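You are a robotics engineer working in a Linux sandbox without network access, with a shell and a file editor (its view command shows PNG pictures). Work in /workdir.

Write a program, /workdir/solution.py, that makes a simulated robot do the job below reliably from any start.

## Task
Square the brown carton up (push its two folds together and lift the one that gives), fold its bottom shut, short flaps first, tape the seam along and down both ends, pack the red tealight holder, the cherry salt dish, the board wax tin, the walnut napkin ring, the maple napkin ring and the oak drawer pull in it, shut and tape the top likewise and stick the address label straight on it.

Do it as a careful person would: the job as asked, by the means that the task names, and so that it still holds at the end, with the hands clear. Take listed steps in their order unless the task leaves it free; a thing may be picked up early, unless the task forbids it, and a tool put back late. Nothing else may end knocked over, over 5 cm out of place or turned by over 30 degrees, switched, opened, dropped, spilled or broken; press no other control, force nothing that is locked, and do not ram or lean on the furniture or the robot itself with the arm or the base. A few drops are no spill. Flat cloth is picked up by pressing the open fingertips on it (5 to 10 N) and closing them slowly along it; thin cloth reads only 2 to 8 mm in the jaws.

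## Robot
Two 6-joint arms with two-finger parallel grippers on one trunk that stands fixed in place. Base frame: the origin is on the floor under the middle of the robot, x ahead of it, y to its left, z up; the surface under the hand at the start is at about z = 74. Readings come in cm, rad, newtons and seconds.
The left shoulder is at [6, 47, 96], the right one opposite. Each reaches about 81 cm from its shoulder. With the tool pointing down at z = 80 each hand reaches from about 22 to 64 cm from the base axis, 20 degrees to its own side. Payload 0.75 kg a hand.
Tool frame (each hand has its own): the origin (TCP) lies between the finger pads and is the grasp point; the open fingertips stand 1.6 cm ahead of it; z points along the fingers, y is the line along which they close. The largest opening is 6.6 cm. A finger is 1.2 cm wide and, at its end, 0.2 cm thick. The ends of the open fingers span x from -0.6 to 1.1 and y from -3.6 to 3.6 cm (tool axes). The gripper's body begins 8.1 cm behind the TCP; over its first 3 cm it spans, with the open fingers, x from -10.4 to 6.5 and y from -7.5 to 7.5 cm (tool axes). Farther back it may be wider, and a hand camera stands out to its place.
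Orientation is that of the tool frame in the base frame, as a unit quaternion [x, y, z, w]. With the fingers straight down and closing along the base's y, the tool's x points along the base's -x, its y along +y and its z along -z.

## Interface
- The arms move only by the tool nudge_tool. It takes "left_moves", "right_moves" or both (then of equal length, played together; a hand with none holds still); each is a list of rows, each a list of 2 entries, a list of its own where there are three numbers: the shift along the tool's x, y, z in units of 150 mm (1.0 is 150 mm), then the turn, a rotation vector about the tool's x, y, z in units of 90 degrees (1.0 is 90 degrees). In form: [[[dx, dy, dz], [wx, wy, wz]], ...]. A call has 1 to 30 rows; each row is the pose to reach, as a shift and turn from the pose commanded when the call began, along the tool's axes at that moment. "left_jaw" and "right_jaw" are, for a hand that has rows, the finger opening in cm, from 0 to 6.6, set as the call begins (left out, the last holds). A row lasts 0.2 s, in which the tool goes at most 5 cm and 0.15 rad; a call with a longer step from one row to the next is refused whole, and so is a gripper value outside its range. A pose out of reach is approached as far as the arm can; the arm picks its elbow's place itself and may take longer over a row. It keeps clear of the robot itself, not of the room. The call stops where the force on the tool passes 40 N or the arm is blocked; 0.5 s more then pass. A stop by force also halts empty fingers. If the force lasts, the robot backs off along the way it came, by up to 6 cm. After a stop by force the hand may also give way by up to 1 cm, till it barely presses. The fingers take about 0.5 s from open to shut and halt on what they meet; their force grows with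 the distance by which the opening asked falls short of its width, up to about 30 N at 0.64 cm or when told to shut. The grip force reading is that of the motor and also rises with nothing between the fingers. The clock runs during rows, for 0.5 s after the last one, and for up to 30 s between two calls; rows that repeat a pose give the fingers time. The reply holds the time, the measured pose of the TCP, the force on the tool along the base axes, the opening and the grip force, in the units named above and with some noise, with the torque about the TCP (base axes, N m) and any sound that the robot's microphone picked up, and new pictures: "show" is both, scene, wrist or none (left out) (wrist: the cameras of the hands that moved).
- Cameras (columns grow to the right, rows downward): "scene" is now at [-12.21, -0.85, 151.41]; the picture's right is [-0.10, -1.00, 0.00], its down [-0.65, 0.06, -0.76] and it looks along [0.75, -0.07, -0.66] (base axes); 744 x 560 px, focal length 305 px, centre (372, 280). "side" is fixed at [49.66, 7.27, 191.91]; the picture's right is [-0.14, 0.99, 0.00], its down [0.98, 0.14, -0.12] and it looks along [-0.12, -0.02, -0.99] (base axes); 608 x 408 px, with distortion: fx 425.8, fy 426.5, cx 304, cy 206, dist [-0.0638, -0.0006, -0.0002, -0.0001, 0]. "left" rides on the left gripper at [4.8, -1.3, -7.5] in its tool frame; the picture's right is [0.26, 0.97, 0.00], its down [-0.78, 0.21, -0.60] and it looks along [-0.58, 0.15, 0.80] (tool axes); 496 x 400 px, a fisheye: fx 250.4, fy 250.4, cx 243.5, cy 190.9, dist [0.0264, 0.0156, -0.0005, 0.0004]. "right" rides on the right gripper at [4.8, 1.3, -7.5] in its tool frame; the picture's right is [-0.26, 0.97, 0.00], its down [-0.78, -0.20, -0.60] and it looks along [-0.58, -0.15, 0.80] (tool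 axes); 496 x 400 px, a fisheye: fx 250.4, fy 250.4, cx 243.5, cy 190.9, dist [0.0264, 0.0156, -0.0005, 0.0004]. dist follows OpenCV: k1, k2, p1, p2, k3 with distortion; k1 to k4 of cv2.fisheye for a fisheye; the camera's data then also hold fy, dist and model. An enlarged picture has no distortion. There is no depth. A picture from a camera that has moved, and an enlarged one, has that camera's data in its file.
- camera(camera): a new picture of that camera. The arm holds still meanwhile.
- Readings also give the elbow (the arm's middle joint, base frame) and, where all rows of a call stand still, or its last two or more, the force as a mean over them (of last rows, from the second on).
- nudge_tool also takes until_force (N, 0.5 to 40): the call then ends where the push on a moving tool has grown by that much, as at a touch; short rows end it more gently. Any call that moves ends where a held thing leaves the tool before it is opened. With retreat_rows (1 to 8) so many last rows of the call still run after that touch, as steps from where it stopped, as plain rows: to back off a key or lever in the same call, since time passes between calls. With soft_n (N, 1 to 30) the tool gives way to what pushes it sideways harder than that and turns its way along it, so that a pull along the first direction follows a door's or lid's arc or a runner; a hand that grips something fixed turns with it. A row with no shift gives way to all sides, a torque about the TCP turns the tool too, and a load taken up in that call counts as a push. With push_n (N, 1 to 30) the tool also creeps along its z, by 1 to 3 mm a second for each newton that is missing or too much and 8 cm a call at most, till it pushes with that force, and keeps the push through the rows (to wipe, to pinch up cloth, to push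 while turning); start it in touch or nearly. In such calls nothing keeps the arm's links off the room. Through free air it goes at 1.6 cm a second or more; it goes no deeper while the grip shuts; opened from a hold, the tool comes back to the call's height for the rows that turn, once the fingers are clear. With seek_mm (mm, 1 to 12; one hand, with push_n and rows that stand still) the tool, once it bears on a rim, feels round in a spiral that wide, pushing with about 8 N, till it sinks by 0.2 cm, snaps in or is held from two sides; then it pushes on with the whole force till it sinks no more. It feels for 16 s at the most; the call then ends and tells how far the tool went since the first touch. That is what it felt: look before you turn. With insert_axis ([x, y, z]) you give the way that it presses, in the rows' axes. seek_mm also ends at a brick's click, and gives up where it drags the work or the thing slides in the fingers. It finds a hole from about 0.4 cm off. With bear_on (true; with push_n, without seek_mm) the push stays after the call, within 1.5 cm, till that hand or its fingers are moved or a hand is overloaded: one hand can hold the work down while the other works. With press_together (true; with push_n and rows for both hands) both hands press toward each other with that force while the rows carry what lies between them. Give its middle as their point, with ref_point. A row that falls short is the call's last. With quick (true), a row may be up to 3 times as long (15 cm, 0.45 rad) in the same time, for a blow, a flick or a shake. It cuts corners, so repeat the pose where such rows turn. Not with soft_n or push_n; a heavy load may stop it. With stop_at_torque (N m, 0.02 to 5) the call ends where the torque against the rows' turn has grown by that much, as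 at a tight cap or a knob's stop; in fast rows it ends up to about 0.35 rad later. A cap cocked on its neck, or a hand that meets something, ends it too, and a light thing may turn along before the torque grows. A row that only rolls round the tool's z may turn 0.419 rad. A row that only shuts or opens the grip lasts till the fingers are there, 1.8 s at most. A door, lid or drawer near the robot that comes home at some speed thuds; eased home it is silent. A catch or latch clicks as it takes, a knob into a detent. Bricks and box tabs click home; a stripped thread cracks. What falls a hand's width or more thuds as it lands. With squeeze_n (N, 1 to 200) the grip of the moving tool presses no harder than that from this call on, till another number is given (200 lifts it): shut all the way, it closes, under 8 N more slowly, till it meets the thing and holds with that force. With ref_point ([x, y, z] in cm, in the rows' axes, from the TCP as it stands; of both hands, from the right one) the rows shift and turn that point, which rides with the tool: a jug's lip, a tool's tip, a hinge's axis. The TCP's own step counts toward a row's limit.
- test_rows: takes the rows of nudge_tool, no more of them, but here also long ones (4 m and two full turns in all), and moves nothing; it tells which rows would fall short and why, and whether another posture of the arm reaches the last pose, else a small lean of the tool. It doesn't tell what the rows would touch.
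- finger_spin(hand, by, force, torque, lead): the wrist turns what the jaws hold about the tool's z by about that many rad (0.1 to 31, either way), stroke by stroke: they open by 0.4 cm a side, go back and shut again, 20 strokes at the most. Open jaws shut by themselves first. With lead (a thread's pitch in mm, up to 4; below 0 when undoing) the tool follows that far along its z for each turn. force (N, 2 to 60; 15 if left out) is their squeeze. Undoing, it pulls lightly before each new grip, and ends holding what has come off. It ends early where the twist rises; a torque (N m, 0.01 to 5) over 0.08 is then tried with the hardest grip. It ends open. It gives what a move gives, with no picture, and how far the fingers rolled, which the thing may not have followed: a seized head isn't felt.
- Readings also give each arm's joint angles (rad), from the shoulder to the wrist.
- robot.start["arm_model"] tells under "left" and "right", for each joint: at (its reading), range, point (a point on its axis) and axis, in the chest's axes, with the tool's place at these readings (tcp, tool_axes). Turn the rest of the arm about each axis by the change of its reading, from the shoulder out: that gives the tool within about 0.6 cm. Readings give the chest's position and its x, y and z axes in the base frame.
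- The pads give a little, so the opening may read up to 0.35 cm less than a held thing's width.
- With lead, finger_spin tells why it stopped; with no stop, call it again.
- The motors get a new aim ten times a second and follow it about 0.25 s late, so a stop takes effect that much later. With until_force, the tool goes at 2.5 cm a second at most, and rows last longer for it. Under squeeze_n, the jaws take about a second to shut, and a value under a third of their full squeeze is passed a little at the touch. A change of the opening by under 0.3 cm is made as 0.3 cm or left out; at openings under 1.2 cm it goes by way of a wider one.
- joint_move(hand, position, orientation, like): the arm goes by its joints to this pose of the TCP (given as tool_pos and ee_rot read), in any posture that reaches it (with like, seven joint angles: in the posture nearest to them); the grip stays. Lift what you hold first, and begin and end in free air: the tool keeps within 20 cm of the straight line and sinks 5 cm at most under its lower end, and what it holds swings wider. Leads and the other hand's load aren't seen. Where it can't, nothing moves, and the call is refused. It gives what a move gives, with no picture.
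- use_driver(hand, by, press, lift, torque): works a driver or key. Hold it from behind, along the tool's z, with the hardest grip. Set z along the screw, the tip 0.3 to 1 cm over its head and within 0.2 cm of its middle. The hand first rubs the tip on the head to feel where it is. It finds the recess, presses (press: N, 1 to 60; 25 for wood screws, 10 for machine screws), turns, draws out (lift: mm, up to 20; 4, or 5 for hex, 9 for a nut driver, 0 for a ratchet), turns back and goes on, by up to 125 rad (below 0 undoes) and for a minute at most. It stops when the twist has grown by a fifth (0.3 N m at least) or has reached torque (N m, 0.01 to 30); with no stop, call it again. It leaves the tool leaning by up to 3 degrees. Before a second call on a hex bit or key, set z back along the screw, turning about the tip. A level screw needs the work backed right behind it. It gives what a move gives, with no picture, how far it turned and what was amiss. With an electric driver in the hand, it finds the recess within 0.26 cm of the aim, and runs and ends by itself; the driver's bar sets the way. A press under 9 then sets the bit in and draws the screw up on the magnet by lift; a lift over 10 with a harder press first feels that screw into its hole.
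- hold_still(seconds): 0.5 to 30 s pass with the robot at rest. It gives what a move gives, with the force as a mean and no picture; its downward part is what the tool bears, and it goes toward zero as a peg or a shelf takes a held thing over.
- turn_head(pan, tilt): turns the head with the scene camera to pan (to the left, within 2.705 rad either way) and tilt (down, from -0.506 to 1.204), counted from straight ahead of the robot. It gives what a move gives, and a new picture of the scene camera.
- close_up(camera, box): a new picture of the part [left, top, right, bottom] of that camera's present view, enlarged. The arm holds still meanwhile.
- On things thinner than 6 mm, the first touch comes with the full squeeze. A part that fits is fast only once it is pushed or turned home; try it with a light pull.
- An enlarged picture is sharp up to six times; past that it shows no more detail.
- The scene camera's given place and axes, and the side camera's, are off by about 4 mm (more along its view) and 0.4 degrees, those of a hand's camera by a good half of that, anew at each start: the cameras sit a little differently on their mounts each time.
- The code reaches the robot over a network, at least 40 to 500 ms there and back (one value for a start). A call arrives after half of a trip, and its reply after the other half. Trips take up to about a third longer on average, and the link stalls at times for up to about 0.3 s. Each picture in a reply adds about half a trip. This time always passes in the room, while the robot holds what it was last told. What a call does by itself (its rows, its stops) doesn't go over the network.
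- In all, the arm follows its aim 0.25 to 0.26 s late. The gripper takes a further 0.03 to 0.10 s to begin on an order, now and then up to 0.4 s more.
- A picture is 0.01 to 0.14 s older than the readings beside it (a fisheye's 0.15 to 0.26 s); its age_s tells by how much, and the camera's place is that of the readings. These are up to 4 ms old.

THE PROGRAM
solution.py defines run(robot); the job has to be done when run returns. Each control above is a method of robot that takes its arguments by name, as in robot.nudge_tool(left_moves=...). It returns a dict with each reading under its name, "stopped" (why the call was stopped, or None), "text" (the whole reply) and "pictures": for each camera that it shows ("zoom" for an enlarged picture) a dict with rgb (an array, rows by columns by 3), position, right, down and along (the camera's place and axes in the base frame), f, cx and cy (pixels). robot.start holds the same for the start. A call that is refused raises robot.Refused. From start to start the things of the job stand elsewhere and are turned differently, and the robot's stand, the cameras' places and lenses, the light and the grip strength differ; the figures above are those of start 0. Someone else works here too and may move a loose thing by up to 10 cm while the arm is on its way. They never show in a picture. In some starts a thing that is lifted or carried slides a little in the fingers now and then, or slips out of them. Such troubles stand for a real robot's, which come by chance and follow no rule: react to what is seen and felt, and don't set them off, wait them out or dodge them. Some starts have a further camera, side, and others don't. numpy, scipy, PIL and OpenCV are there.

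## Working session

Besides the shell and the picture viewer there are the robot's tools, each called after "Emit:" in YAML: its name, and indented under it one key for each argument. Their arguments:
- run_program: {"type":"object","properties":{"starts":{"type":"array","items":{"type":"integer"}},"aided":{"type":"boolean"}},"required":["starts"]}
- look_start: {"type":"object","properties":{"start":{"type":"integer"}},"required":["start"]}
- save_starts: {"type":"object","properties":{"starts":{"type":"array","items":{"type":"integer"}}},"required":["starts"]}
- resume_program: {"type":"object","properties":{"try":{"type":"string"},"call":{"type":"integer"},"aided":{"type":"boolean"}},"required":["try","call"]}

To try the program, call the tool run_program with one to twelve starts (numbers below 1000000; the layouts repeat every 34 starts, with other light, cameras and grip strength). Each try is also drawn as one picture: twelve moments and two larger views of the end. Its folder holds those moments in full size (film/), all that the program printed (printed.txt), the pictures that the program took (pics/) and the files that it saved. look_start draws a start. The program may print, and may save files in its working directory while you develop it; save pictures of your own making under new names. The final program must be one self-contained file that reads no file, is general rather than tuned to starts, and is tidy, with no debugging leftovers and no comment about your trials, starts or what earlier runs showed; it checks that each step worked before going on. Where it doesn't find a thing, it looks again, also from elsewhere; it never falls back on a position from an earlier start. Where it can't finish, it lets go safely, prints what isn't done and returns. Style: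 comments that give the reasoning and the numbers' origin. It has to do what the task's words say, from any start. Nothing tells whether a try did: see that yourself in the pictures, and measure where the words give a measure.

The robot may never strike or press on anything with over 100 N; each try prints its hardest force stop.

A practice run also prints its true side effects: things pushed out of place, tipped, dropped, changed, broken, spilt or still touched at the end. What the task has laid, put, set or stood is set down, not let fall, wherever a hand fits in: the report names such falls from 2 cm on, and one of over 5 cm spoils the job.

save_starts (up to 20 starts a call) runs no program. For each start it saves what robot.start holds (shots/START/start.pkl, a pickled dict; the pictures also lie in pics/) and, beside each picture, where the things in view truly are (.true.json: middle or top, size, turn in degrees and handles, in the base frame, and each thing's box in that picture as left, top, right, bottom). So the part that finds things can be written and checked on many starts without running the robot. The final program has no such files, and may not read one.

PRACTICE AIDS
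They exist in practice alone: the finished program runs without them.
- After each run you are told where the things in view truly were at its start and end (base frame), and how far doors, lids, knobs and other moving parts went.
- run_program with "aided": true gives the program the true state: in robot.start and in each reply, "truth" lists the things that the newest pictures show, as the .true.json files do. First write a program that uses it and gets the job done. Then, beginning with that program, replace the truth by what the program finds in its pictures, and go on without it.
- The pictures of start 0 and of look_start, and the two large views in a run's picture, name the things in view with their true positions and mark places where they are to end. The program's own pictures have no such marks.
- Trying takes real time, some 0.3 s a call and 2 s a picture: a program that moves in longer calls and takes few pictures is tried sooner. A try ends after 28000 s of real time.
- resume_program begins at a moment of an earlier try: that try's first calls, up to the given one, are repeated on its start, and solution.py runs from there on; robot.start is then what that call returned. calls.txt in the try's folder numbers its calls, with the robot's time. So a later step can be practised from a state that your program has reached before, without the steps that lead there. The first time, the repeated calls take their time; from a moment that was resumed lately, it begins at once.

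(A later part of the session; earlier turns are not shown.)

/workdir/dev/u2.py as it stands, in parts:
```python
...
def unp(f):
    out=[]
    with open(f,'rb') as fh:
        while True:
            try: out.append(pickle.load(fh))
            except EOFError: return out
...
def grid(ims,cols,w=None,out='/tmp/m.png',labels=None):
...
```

```bash
cd /workdir; for r in 4 12 15 21 24 26; do echo "## $r"; grep -E "\((-9.4|-14,|-12.6|-14.6|-16)" runs/083_start$r/log.txt | sed -E 's/.*\] \(([^)]*)\): roller ([^ ]*) rigid [^ ]* (p[0-9]*) lean ([-0-9]*) lag [^ ]* w ([0-9.]*) ([a-z,]*) .*/\2 w\5 \6/' | paste - - - - - - - | sed 's/\t/ | /g' | cut -c1-220; done; python3 - <<'EOF'
import sys; sys.path.insert(0,'/workdir/dev')
from u2 import *
ims=[];lab=[]
for r in ('083_start3','083_start4','083_start15'):
    V=unp(f'/workdir/runs/{r}/views.pkl')
    sel=[v for v in V if v['step']=='tape1' and ('(-12.6, -5.5' in v['tag'] or 'scene (-12.6, -1.8, 48, -5.5' in v['tag'])]
    for v in (sel+sel)[:3]: ims.append(v['rgb']); lab.append(f"{r[4:]} {v['n']} {v['tag']}")
grid(ims,3,440,labels=lab)
EOF
```

```text
## 4
-9.5,0.3,1.5 w2.17 rip,rip | -14.1,0.1,2.6 w2.17  | -12.7,0.1,-1.7 w2.17  | -12.7,-0.5,-2.0 w2.45  | -12.6,-1.3,-5.3 w2.53 snap,rip,snap | -18.4,-1.4,-5.6 w2.5  | -17.7,-0.4,6.6 w2.3 
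-9.5,0.1,1.5 w2.18 rip,rip | -14.2,0.1,2.6 w2.18  | -12.8,-0.4,-1.7 w2.18  | -12.9,-0.9,-2.0 w2.44  | -12.7,-1.7,-5.4 w2.5 rip,snap | -18.2,-2.3,-5.8 w2.49  | -17.8,-0.3,6.6 w2.31 
## 12
-9.6,0.8,1.6 w2.17 rip,rip | -14.0,0.5,2.7 w2.17  | -12.8,0.5,-1.7 w2.17  | -12.7,-0.0,-1.7 w2.41  | -12.9,-1.3,-5.5 w2.49 rip,snap | -17.6,-2.1,-5.5 w2.41  | -17.4,-0.6,6.4 w2.26 
-8.5,2.5,1.7 w2.17 snap | -13.9,2.2,2.2 w2.17  | -13.0,2.1,-2.2 w2.17  | -12.6,0.9,-2.4 w2.41  | -12.7,0.5,-5.7 w2.44  | -17.0,-0.4,-6.0 w2.38  | -17.9,-0.0,5.6 w2.29 
-9.3,0.6,1.6 w2.17 rip,rip | -13.8,0.6,2.4 w2.17  | -12.8,0.4,-2.1 w2.17  | -12.7,-0.2,-2.3 w2.41  | -12.7,-1.1,-5.6 w2.49 rip,snap | -17.4,-1.2,-5.5 w2.41  | -16.8,0.2,6.2 w2.2 
## 15
-8.9,-0.0,1.5 w2.18 rip,rip | -13.6,0.1,2.3 w2.18  | -12.6,-0.0,-2.0 w2.18  | -12.5,-1.2,-2.3 w2.5  | -12.8,-1.9,-5.6 w2.55 snap,rip,snap | -18.5,-2.7,-5.8 w2.55  | -17.8,-0.6,6.3 w2.31 
## 21
-9.7,0.7,1.5 w2.18 rip,rip | -14.1,0.8,2.5 w2.18  | -12.7,0.5,-1.6 w2.18  | -12.8,0.3,-1.9 w2.38 rip | -12.5,-0.7,-5.0 w2.46 snap | -17.2,-0.5,-5.3 w2.38  | -17.1,0.4,6.5 w2.22 
-9.7,0.1,1.5 w2.18 rip,rip | -13.9,0.2,2.6 w2.18  | -12.7,0.2,-1.6 w2.18  | -12.9,-0.6,-1.9 w2.38 rip | -12.7,-1.0,-5.3 w2.42 rip,snap | -17.1,-0.8,-5.3 w2.34  | -16.9,0.9,6.7 w2.22 
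## 24
-9.3,0.9,1.4 w2.17 rip,rip | -13.9,0.6,2.6 w2.17  | -12.5,0.9,-2.0 w2.17  | -12.7,0.7,-1.8 w2.32 rip | -12.6,-0.0,-5.2 w2.4 snap,rip,snap | -17.4,-0.4,-5.5 w2.38  | -17.0,1.1,6.4 w2.24 
-9.6,0.4,1.4 w2.17 rip,rip | -13.7,0.6,2.8 w2.17  | -12.5,0.1,-1.7 w2.17  | -12.8,-0.2,-1.6 w2.33 rip | -12.7,-0.4,-5.0 w2.39 rip,rip | -17.4,-0.7,-5.2 w2.38 snap | -17.3,0.5,6.8 w2.24 
## 26
-9.1,0.6,1.5 w2.17 rip,rip | -13.9,0.5,2.3 w2.17  | -12.6,0.6,-1.7 w2.17  | -12.7,-0.1,-1.9 w2.38  | -12.7,-1.0,-5.3 w2.47 snap,rip,snap | -17.9,-0.9,-5.4 w2.45  | -17.2,0.6,6.4 w2.27 
-9.6,0.6,1.5 w2.17 rip,rip | -13.6,0.4,2.7 w2.17  | -12.7,0.5,-1.5 w2.17  | -12.8,-0.0,-1.9 w2.39  | -12.7,-1.0,-5.1 w2.48 rip,snap | -17.9,-0.7,-5.3 w2.46  | -17.5,0.4,6.5 w2.27 
-9.6,0.5,1.5 w2.17 rip,rip | -13.7,0.6,2.5 w2.17  | -12.9,0.5,-1.6 w2.17  | -12.7,-0.3,-1.8 w2.41  | -12.6,-0.8,-5.0 w2.48 rip,snap | -18.0,-1.0,-5.5 w2.46  | -17.8,0.4,6.7 w2.28 
```

View /tmp/m.png

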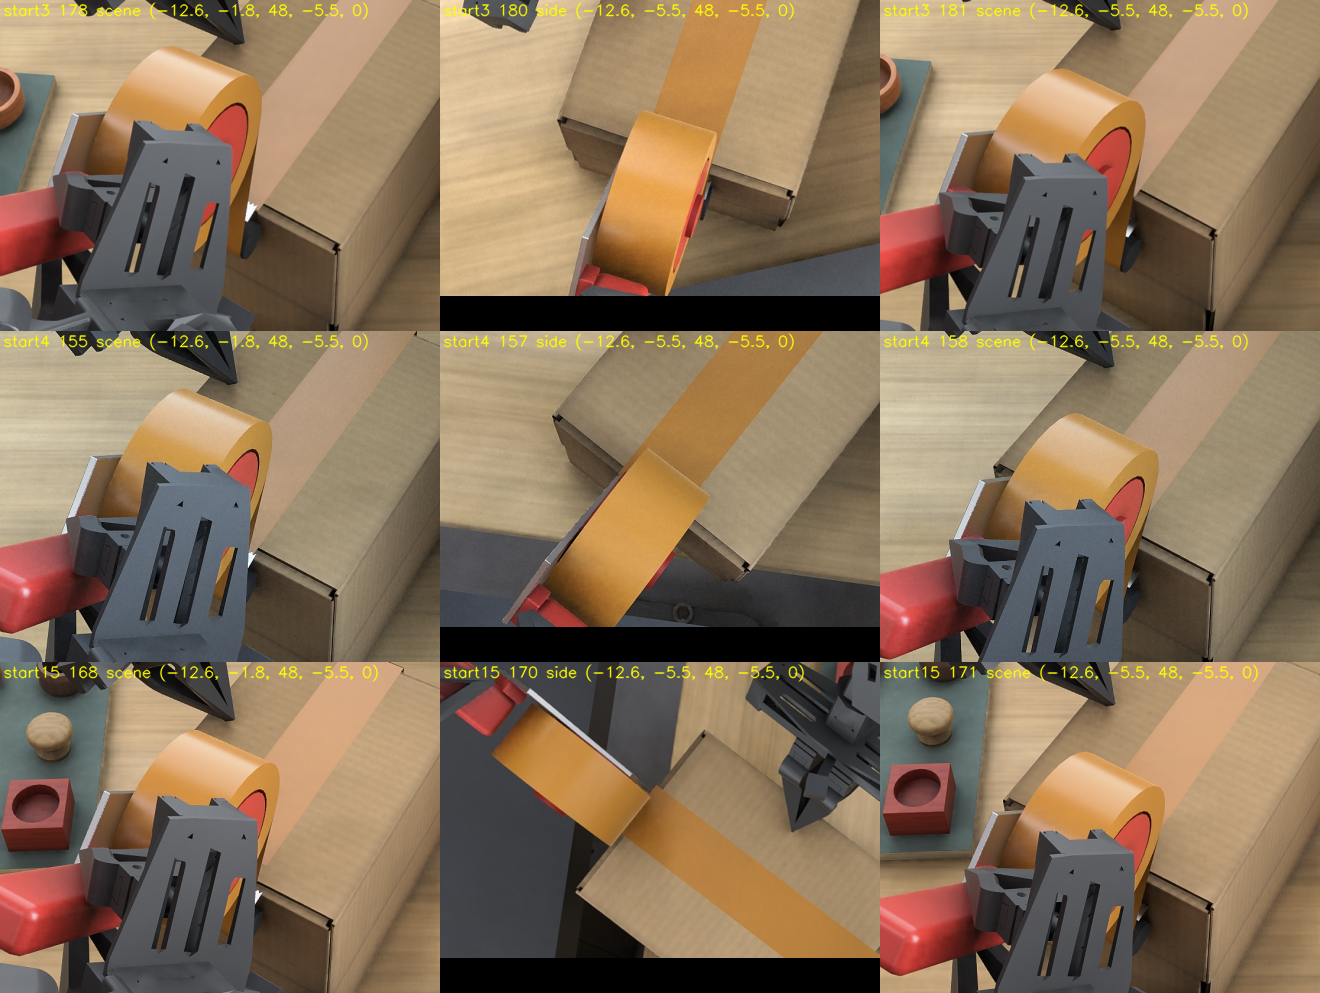

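```bash
cd /workdir; wc -l dev/p/*.py; cat dev/LL
```

```text
   408 dev/p/a_core.py
   165 dev/p/b_sight.py
   385 dev/p/c_things.py
   270 dev/p/d_bench.py
   164 dev/p/dev.py
   251 dev/p/e_square.py
   148 dev/p/f_turn.py
   135 dev/p/g_fold.py
   305 dev/p/h_tape.py
   128 dev/p/i_pack.py
   109 dev/p/j_label.py
    12 dev/p/k_job.py
    25 dev/p/x1.py
     1 dev/p/x2.py
    29 dev/p/x3.py
    52 dev/p/x4.py
    34 dev/p/x5.py
    19 dev/p/x6.py
  2640 total
#!/bin/bash
# logs of all starts of run(s) $1 ; $2 = grep pattern
cd /workdir; for d in $(ls -d runs/$1_* | sort -V); do echo "#### $d"; grep -E "${2:-.}" $d/log.txt | cut -c1-${3:-200}; done
```

```bash
cd /workdir/dev/p; cat a_core.py
```

```text
"""Makes up a folding carton with two arms: square, shut, tape, pack, shut, tape, label.

Lengths are in cm, forces in N, and angles in degrees unless a name says otherwise. A pose is
(position, rotation matrix) of a TCP in the base frame. A third entry, where there is one, is the
force that the work is expected to put on the tool there.
"""
import itertools
from contextlib import suppress

import cv2
import numpy as np
from scipy import ndimage
from scipy.optimize import least_squares
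from scipy.spatial.transform import Rotation

X, Y, Z = np.eye(3)
NONE = np.zeros(3)
rad, deg = np.radians, np.degrees
TABLE = 74.0  # height of the work top, from the task's words; the fingertips check it by touch
DECK_FRONT, DECK_TOP = 18.0, 83.0  # the robot's own deck, on which the arms stand


class Trouble(Exception):
    """A step did not come out as it should."""


class Halted(Trouble):
    """The robot cut a move short, or would have had to."""


# ---------------------------------------------------------------------------------------------
# Geometry
# ---------------------------------------------------------------------------------------------

def vec(*values):
    return np.array(values, float)


def unit(v):
    return np.asarray(v, float) / np.linalg.norm(v)


def spin(rotation_vector):
    return Rotation.from_rotvec(rotation_vector).as_matrix()


def spin_of(R):
    return Rotation.from_matrix(R).as_rotvec()


def turn(axis, angle):
    return spin(unit(axis) * rad(angle))


def heading(angle):
    """The level unit vector at this angle from the base's x."""
    return vec(np.cos(rad(angle)), np.sin(rad(angle)), 0)


def azimuth(v):
    return float(deg(np.arctan2(v[1], v[0])))


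def level(v):
    return vec(v[0], v[1], 0)


def left_of(v):
    return vec(-v[1], v[0], 0)


def wrap(angle, period=360):
    return (angle + period / 2) % period - period / 2


def frame_zx(z, x):
    """Tool axes with the fingers along z and the tool's x as near to x as may be."""
    z = unit(z)
    x = unit(x - z * (x @ z))
    return np.column_stack([x, np.cross(z, x), z])


def frame_zy(z, y):
    return frame_zx(z, np.cross(y, z))


def leaning(*leans):
    """Direction of fingers that point down while the wrist leans by (way, angle) pairs."""
    return -unit(Z + sum(np.tan(rad(angle)) * way for way, angle in leans))


DOWN = frame_zy(-Z, Y)
TIP = vec(0, 0, 1.6)  # the fingertips in the tool frame


def tip_at(point, R, force=NONE):
    """The pose that puts the fingertips at a point."""
    return point - R @ TIP, R, force


# ---------------------------------------------------------------------------------------------
# The arms
# ---------------------------------------------------------------------------------------------

def about_y(a):
    return np.array([[np.cos(a), 0, np.sin(a)], [0, 1, 0], [-np.sin(a), 0, np.cos(a)]])


def about_z(a):
    return np.array([[np.cos(a), -np.sin(a), 0], [np.sin(a), np.cos(a), 0], [0, 0, 1]])


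class Arm:
    """Kinematics of one arm, how it gives under load, and what it was last told.

    Joint angles are in rad, without the third entry of the readings, which never moves. "Read"
    poses are those of the robot's interface, "true" ones have the calibration applied.
    """

    # Links and joint ranges as in robot.start["arm_model"]; the upper arm is cranked by BEND.
    UPPER, FORE, HAND, BEND = 30.59, 30.0, 20.0, 0.1974
    REACH = 60.0  # from the shoulder to the wrist, with the elbow still bent by 16 degrees
    LOW = vec(-3.054, -1.815, 0.035, -3.054, -1.8326, -3.054)
    HIGH = vec(3.054, 1.2217, 3.107, 3.054, 2.199, 3.054)
    # The servos of this arm type: give per N m, dead band of their friction and standing bias.
    # Friction grows by 0.55 of the give that the weight causes. The last joint's give includes
    # that of the fingers.
    GIVE = rad([0.5, 0.14, 0.14, 1.0, 0.4, 4.0])
    DEAD = rad([0.1, 0.23, 0.2, 0.18, 0.22, 0.17])
    BIAS = rad([0, 0.2, -0.14, 0, 0, -0.1])

    def __init__(self, name, side):
        self.name, self.side = name, side
        self.shoulder = vec(6, 47 * side, 96)
        self.calibrate(np.zeros(11))
        self.load = []        # (force, point in the tool frame) of what the hand carries
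        self.push_at = TIP    # where the expected force of a pose acts
        self.aim = None       # true pose aimed at, with its expected force
        self.sent = None      # read pose last commanded: the rows of the next call start from it
        self.q = None         # joint angles of the aim
        self.slack = np.zeros(6)  # -1..1: on which side of its dead band each joint stands

    def calibrate(self, errors):
        """Takes six joint zero errors, the base's shift and the base's tilt about x and y."""
        self.errors = errors
        self.zero, self.shift = errors[:6], errors[6:9]
        self.tilt = spin(vec(errors[9], errors[10], 0))

    def chain(self, q):
        """Read TCP, tool axes, elbow, wrist and the joints' axes at these angles."""
        waist = about_z(-self.side * q[0])
        elbow = self.shoulder + waist @ about_y(q[1] + self.BEND)[:, 2] * self.UPPER
        fore = waist @ about_y(q[1] + q[2])
        wrist = elbow + fore[:, 2] * self.FORE
        rolled = fore @ about_z(-self.side * q[3])
        R = rolled @ about_y(q[4]) @ about_z(-self.side * q[5])
        axes = [-self.side * Z, waist[:, 1], waist[:, 1], -self.side * fore[:, 2], rolled[:, 1],
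                -self.side * R[:, 2]]
        return wrist + R[:, 2] * self.HAND, R, elbow, wrist, axes

    def true_pose(self, q):
        p, R = self.chain(q + self.zero)[:2]
        return self.shoulder + self.shift + self.tilt @ (p - self.shoulder), self.tilt @ R

    def postures(self, p, R):
        """The joint angles within range that give a true pose: the wrist flipped or not."""
        R = self.tilt.T @ R
        w = self.tilt.T @ (p - self.shift - self.shoulder) - R[:, 2] * self.HAND
        cosine = (w @ w - self.UPPER ** 2 - self.FORE ** 2) / (2 * self.UPPER * self.FORE)
        if abs(cosine) > 1:
            return []
        bend = np.arccos(cosine)
        lean = np.arctan2(np.hypot(w[0], w[1]), w[2]) - np.arctan2(
            self.FORE * np.sin(bend), self.UPPER + self.FORE * cosine)
        waist = np.arctan2(w[1], w[0])
        M = (about_z(waist) @ about_y(lean + bend)).T @ R
        found = []
        for s in (1, -1):
            q = vec(-self.side * waist, lean - self.BEND, bend + self.BEND,
                    -self.side * np.arctan2(s * M[1, 2], s * M[0, 2]),
                    s * np.arccos(np.clip(M[2, 2], -1, 1)),
                    -self.side * np.arctan2(s * M[2, 1], -s * M[2, 0]))
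            q = wrap(q - self.zero, 2 * np.pi)
            if np.all(q >= self.LOW) and np.all(q <= self.HIGH):
                found.append(q)
        return found

    def posture(self, p, R, like=None, bend=0):
        """Of those, the one with the wrist bent down (1) or up (-1), else the nearest to some angles."""
        like = self.q if like is None else like
        found = self.postures(p, R)
        if not found:
            raise Halted(f"the {self.name} hand can't reach {np.round(p)}")
        return min(found, key=lambda q: (q[4] * bend < 0, np.abs(q - like).sum()))

    def within_reach(self, pose):
        """The pose, leant toward the shoulder about its point of work if the wrist is too far out."""
        p, R = pose[:2]
        pivot = p + R @ self.push_at
        wrist, shoulder = p - R[:, 2] * self.HAND - pivot, self.shoulder + self.shift - pivot
        a, b = np.linalg.norm(wrist), np.linalg.norm(shoulder)
        angles = np.arccos(np.clip([wrist @ shoulder / (a * b),
                                    (a * a + b * b - self.REACH ** 2) / (2 * a * b)], -1, 1))
        if angles[0] <= angles[1]:
            return pose
        lean = turn(np.cross(wrist, shoulder), min(deg(angles[0] - angles[1]), 20))
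        return (pivot + lean @ (p - pivot), lean @ R) + tuple(pose[2:])

    def ease(self, *poses):
        """Degrees from the nearest joint stop, or from a straight elbow or wrist, along poses."""
        way = []
        for pose in poses:
            found = [q for q in self.postures(*pose[:2]) if q[4] > 0]
            if not found or (way and np.abs(found[0] - way[-1]).max() > 1.5):  # a wrist would flip
                return -90
            way += found
        q = np.array(way)
        return deg(min((q - self.LOW).min(), (self.HIGH - q).min(), q[:, 2].min() - self.BEND,
                       np.abs(q[:, 4]).min() - 0.1))

    def torques(self, q, force=NONE):
        """Joint torques in N m: from the weights (link masses in kg), and from a force."""
        p, R, elbow, wrist, axes = self.chain(q)
        hubs = [self.shoulder, self.shoulder, elbow, wrist, wrist, wrist]
        links = [(0.8, 0.3 * self.shoulder + 0.7 * elbow, 1), (0.75, (elbow + wrist) / 2, 2),
                 (0.12, wrist + 3 * R[:, 2], 4), (0.75, wrist + R @ vec(-1, 0, 10), 5)]
        weights = [(-9.81 * mass * Z, at, last) for mass, at, last in links]
        weights += [(weight, p + R @ at, 5) for weight, at in self.load]

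        def total(forces):
            F, at, last = (np.array(column) for column in zip(*forces))
            moments = np.cross(at[None] - np.array(hubs)[:, None], F[None])
            borne = last[None] >= np.arange(6)[:, None]
            return np.einsum('jki,ji,jk->j', moments, np.array(axes), borne) / 100

        return total(weights), total([(force, p + R @ self.push_at, 5)])

    def command_for(self, q, force=NONE):
        """The angles to ask for, so that the soft joints come to rest at q."""
        weight, push = self.torques(q, force)
        friction = self.DEAD + 0.55 * np.abs(weight) * self.GIVE
        return q - (weight + push) * self.GIVE - self.BIAS + self.slack * friction


class Body:
    """The robot, moved in true coordinates and with the give of its joints allowed for."""

    ROW_SHIFT, ROW_TURN, ROWS = 4.9, 0.148, 30  # just inside the limits of nudge_tool

    def __init__(self, robot):
        self.robot = robot
        self.reading = self.start = robot.start
        self.left, self.right = Arm('left', 1), Arm('right', -1)
        self.arms = (self.left, self.right)
        self.heard = []
        for arm in self.arms:
            arm.q = self.angles(arm)
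            arm.aim = self.pose(arm) + (NONE,)
            arm.sent = arm.chain(arm.q)[:2]

    def call(self, control, **arguments):
        try:
            reply = getattr(self.robot, control)(**arguments)
        except self.robot.Refused as refusal:
            raise Halted(f'{control} was refused: {refusal}') from refusal
        if 'left_tool_pos' in reply:
            self.reading = reply
        for line in reply['text'].splitlines():
            if line.startswith('heard'):
                self.heard += [word.strip() for word in line[6:].split(',')]
        return reply

    def angles(self, arm):
        return np.delete(np.array(self.reading[arm.name + '_joint angles'], float), 2)

    def joints(self, arm):
        """The angles, and what the finer reading of the position adds to them."""
        q = self.angles(arm)
        return q, np.array(self.reading[arm.name + '_tool_pos']) - arm.chain(q)[0]

    def pose(self, arm):
        """True pose now."""
        q, fine = self.joints(arm)
        p, R = arm.true_pose(q)
        return p + fine, R

    def tip(self, arm):
        p, R = self.pose(arm)
        return p + R @ TIP

    def lag(self, arm):
        """How far the hand stands from its aim: what it touches shows in this."""
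        return self.pose(arm)[0] - arm.aim[0]

    def opening(self, arm):
        return self.reading[arm.name + '_gripper_width']

    def wait(self, seconds):
        self.call('hold_still', seconds=seconds)

    def anchor(self, arm):
        """Sends the hand to its aim again by an absolute move; the rows of later calls build on it."""
        asked = arm.command_for(arm.q)
        p, R = arm.chain(asked)[:2]
        reply = self.call('joint_move', hand=arm.name, position=p.tolist(),
                          orientation=Rotation.from_matrix(R).as_quat().tolist(),
                          like=np.insert(asked, 2, 0).tolist())
        arm.sent = p, R
        if reply['stopped']:
            self.halt(reply['stopped'])

    @staticmethod
    def arc(arm, pose, bend=1):
        """A way to a pose that is even in the joints, so that it may change the wrist's bend."""
        goal = arm.posture(*arm.within_reach(pose)[:2], bend=bend)
        return list(np.linspace(arm.q, goal, int(np.abs(goal - arm.q).max() / 0.11) + 2)[1:])

    def move(self, left=None, right=None, step=4.0, twist=0.12, hold=0, **options):
        """Takes one hand or both through poses or joint angles, by step cm and twist rad to a row."""
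        ways = {arm: [way] if isinstance(way, tuple) else list(way)
                for arm, way in zip(self.arms, (left, right)) if way is not None}
        rows = self.plan(ways, step, twist)
        rows += rows[-1:] * hold
        for first in range(0, len(rows), self.ROWS):
            batch = rows[first:first + self.ROWS]
            for arm in ways:
                p0, R0 = arm.sent
                options[arm.name + '_moves'] = [
                    [(R0.T @ (p - p0) / 15).tolist(), (spin_of(R0.T @ R) / (np.pi / 2)).tolist()]
                    for p, R in (row[arm][0] for row in batch)]
            reply = self.call('nudge_tool', **options)
            for arm in ways:
                arm.sent, arm.aim, arm.q, arm.slack = batch[-1][arm]
            if reply['stopped']:
                self.halt(reply['stopped'])
            if 'out of reach' in reply['text']:
                self.halt('a hand fell short of its way')
        if any(np.abs(self.angles(arm) - arm.q).max() > 1.5 for arm in ways):
            self.halt('a wrist has flipped')

    def plan(self, ways, step, twist):
        """Rows as {arm: (read pose to ask for, aim, its angles, slack)}."""
        def between(a, b, share):
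            pose = (a[0] + (b[0] - a[0]) * share, a[1] @ spin(spin_of(a[1].T @ b[1]) * share))
            return pose + tuple(f + (g - f) * share for f, g in zip(a[2:], b[2:]))

        def parts(pairs, shift, angle):
            need = [1e-6]
            for a, b in pairs:
                need += [np.linalg.norm(b[0] - a[0]) / shift,
                         np.linalg.norm(spin_of(a[1].T @ b[1])) / angle]
                # The softest way to push gives 1 cm for about 4 N.
                need += [np.linalg.norm(g - f) / 4 / shift for f, g in zip(a[2:], b[2:])]
            return int(np.ceil(max(need) - 1e-7))

        last = {arm: (arm.sent, arm.aim, arm.q, arm.slack) for arm in ways}
        before = {arm: arm.slack for arm in ways}
        rows = []
        try:
            for index in range(max(map(len, ways.values()))):
                legs, jointed = {}, {}
                for arm, way in ways.items():
                    goal = way[min(index, len(way) - 1)]
                    if not isinstance(goal, tuple):
                        jointed[arm], goal = (last[arm][2], goal), arm.true_pose(goal)
                    legs[arm] = (last[arm][1], (goal + (NONE,))[:3])
                count = parts(legs.values(), step, twist)
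                for i in range(1, count + 1):
                    new = {}
                    for arm, (a, b) in legs.items():
                        was = last[arm][2]
                        if arm in jointed:
                            q = np.average(jointed[arm], axis=0, weights=(count - i, i))
                            aim = arm.true_pose(q) + (NONE,)
                        else:
                            aim = arm.within_reach(between(a, b, i / count))
                            q = arm.posture(*aim[:2], like=was)
                        if np.abs(q - was).max() > 0.9:
                            raise Halted(f'the {arm.name} wrist would flip near {np.round(aim[0])}')
                        # A joint crosses its dead band once it has turned back by about 0.1 deg.
                        arm.slack = np.clip(arm.slack + (q - was) / rad(0.08), -1, 1)
                        new[arm] = (arm.chain(arm.command_for(q, aim[2]))[:2], aim, q, arm.slack)
                    fine = parts([(last[arm][0], new[arm][0]) for arm in ways],
                                 self.ROW_SHIFT, self.ROW_TURN)
                    rows += [{arm: (between(last[arm][0], new[arm][0], j / fine),) + new[arm][1:]
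                              for arm in ways} for j in range(1, fine + 1)]
                    last = new
        finally:
            for arm in ways:
                arm.slack = before[arm]
        return rows

    def shift(self, arm, by, **options):
        self.move(**{arm.name: (arm.aim[0] + by, arm.aim[1])}, **options)

    def go(self, arm, way, **options):
        self.move(**{arm.name: way}, **options)

    def jaws(self, arm, width, rows=4, **options):
        self.move(**{arm.name: arm.aim, arm.name + '_jaw': width}, hold=rows - 1, **options)

    def halt(self, reason):
        """After a stop the robot's aims are no longer ours: start afresh from where it stands."""
        for arm in self.arms:
            arm.q = self.angles(arm)
            arm.aim = self.pose(arm) + (NONE,)
            arm.sent = arm.chain(arm.q)[:2]
        raise Halted(reason)
```

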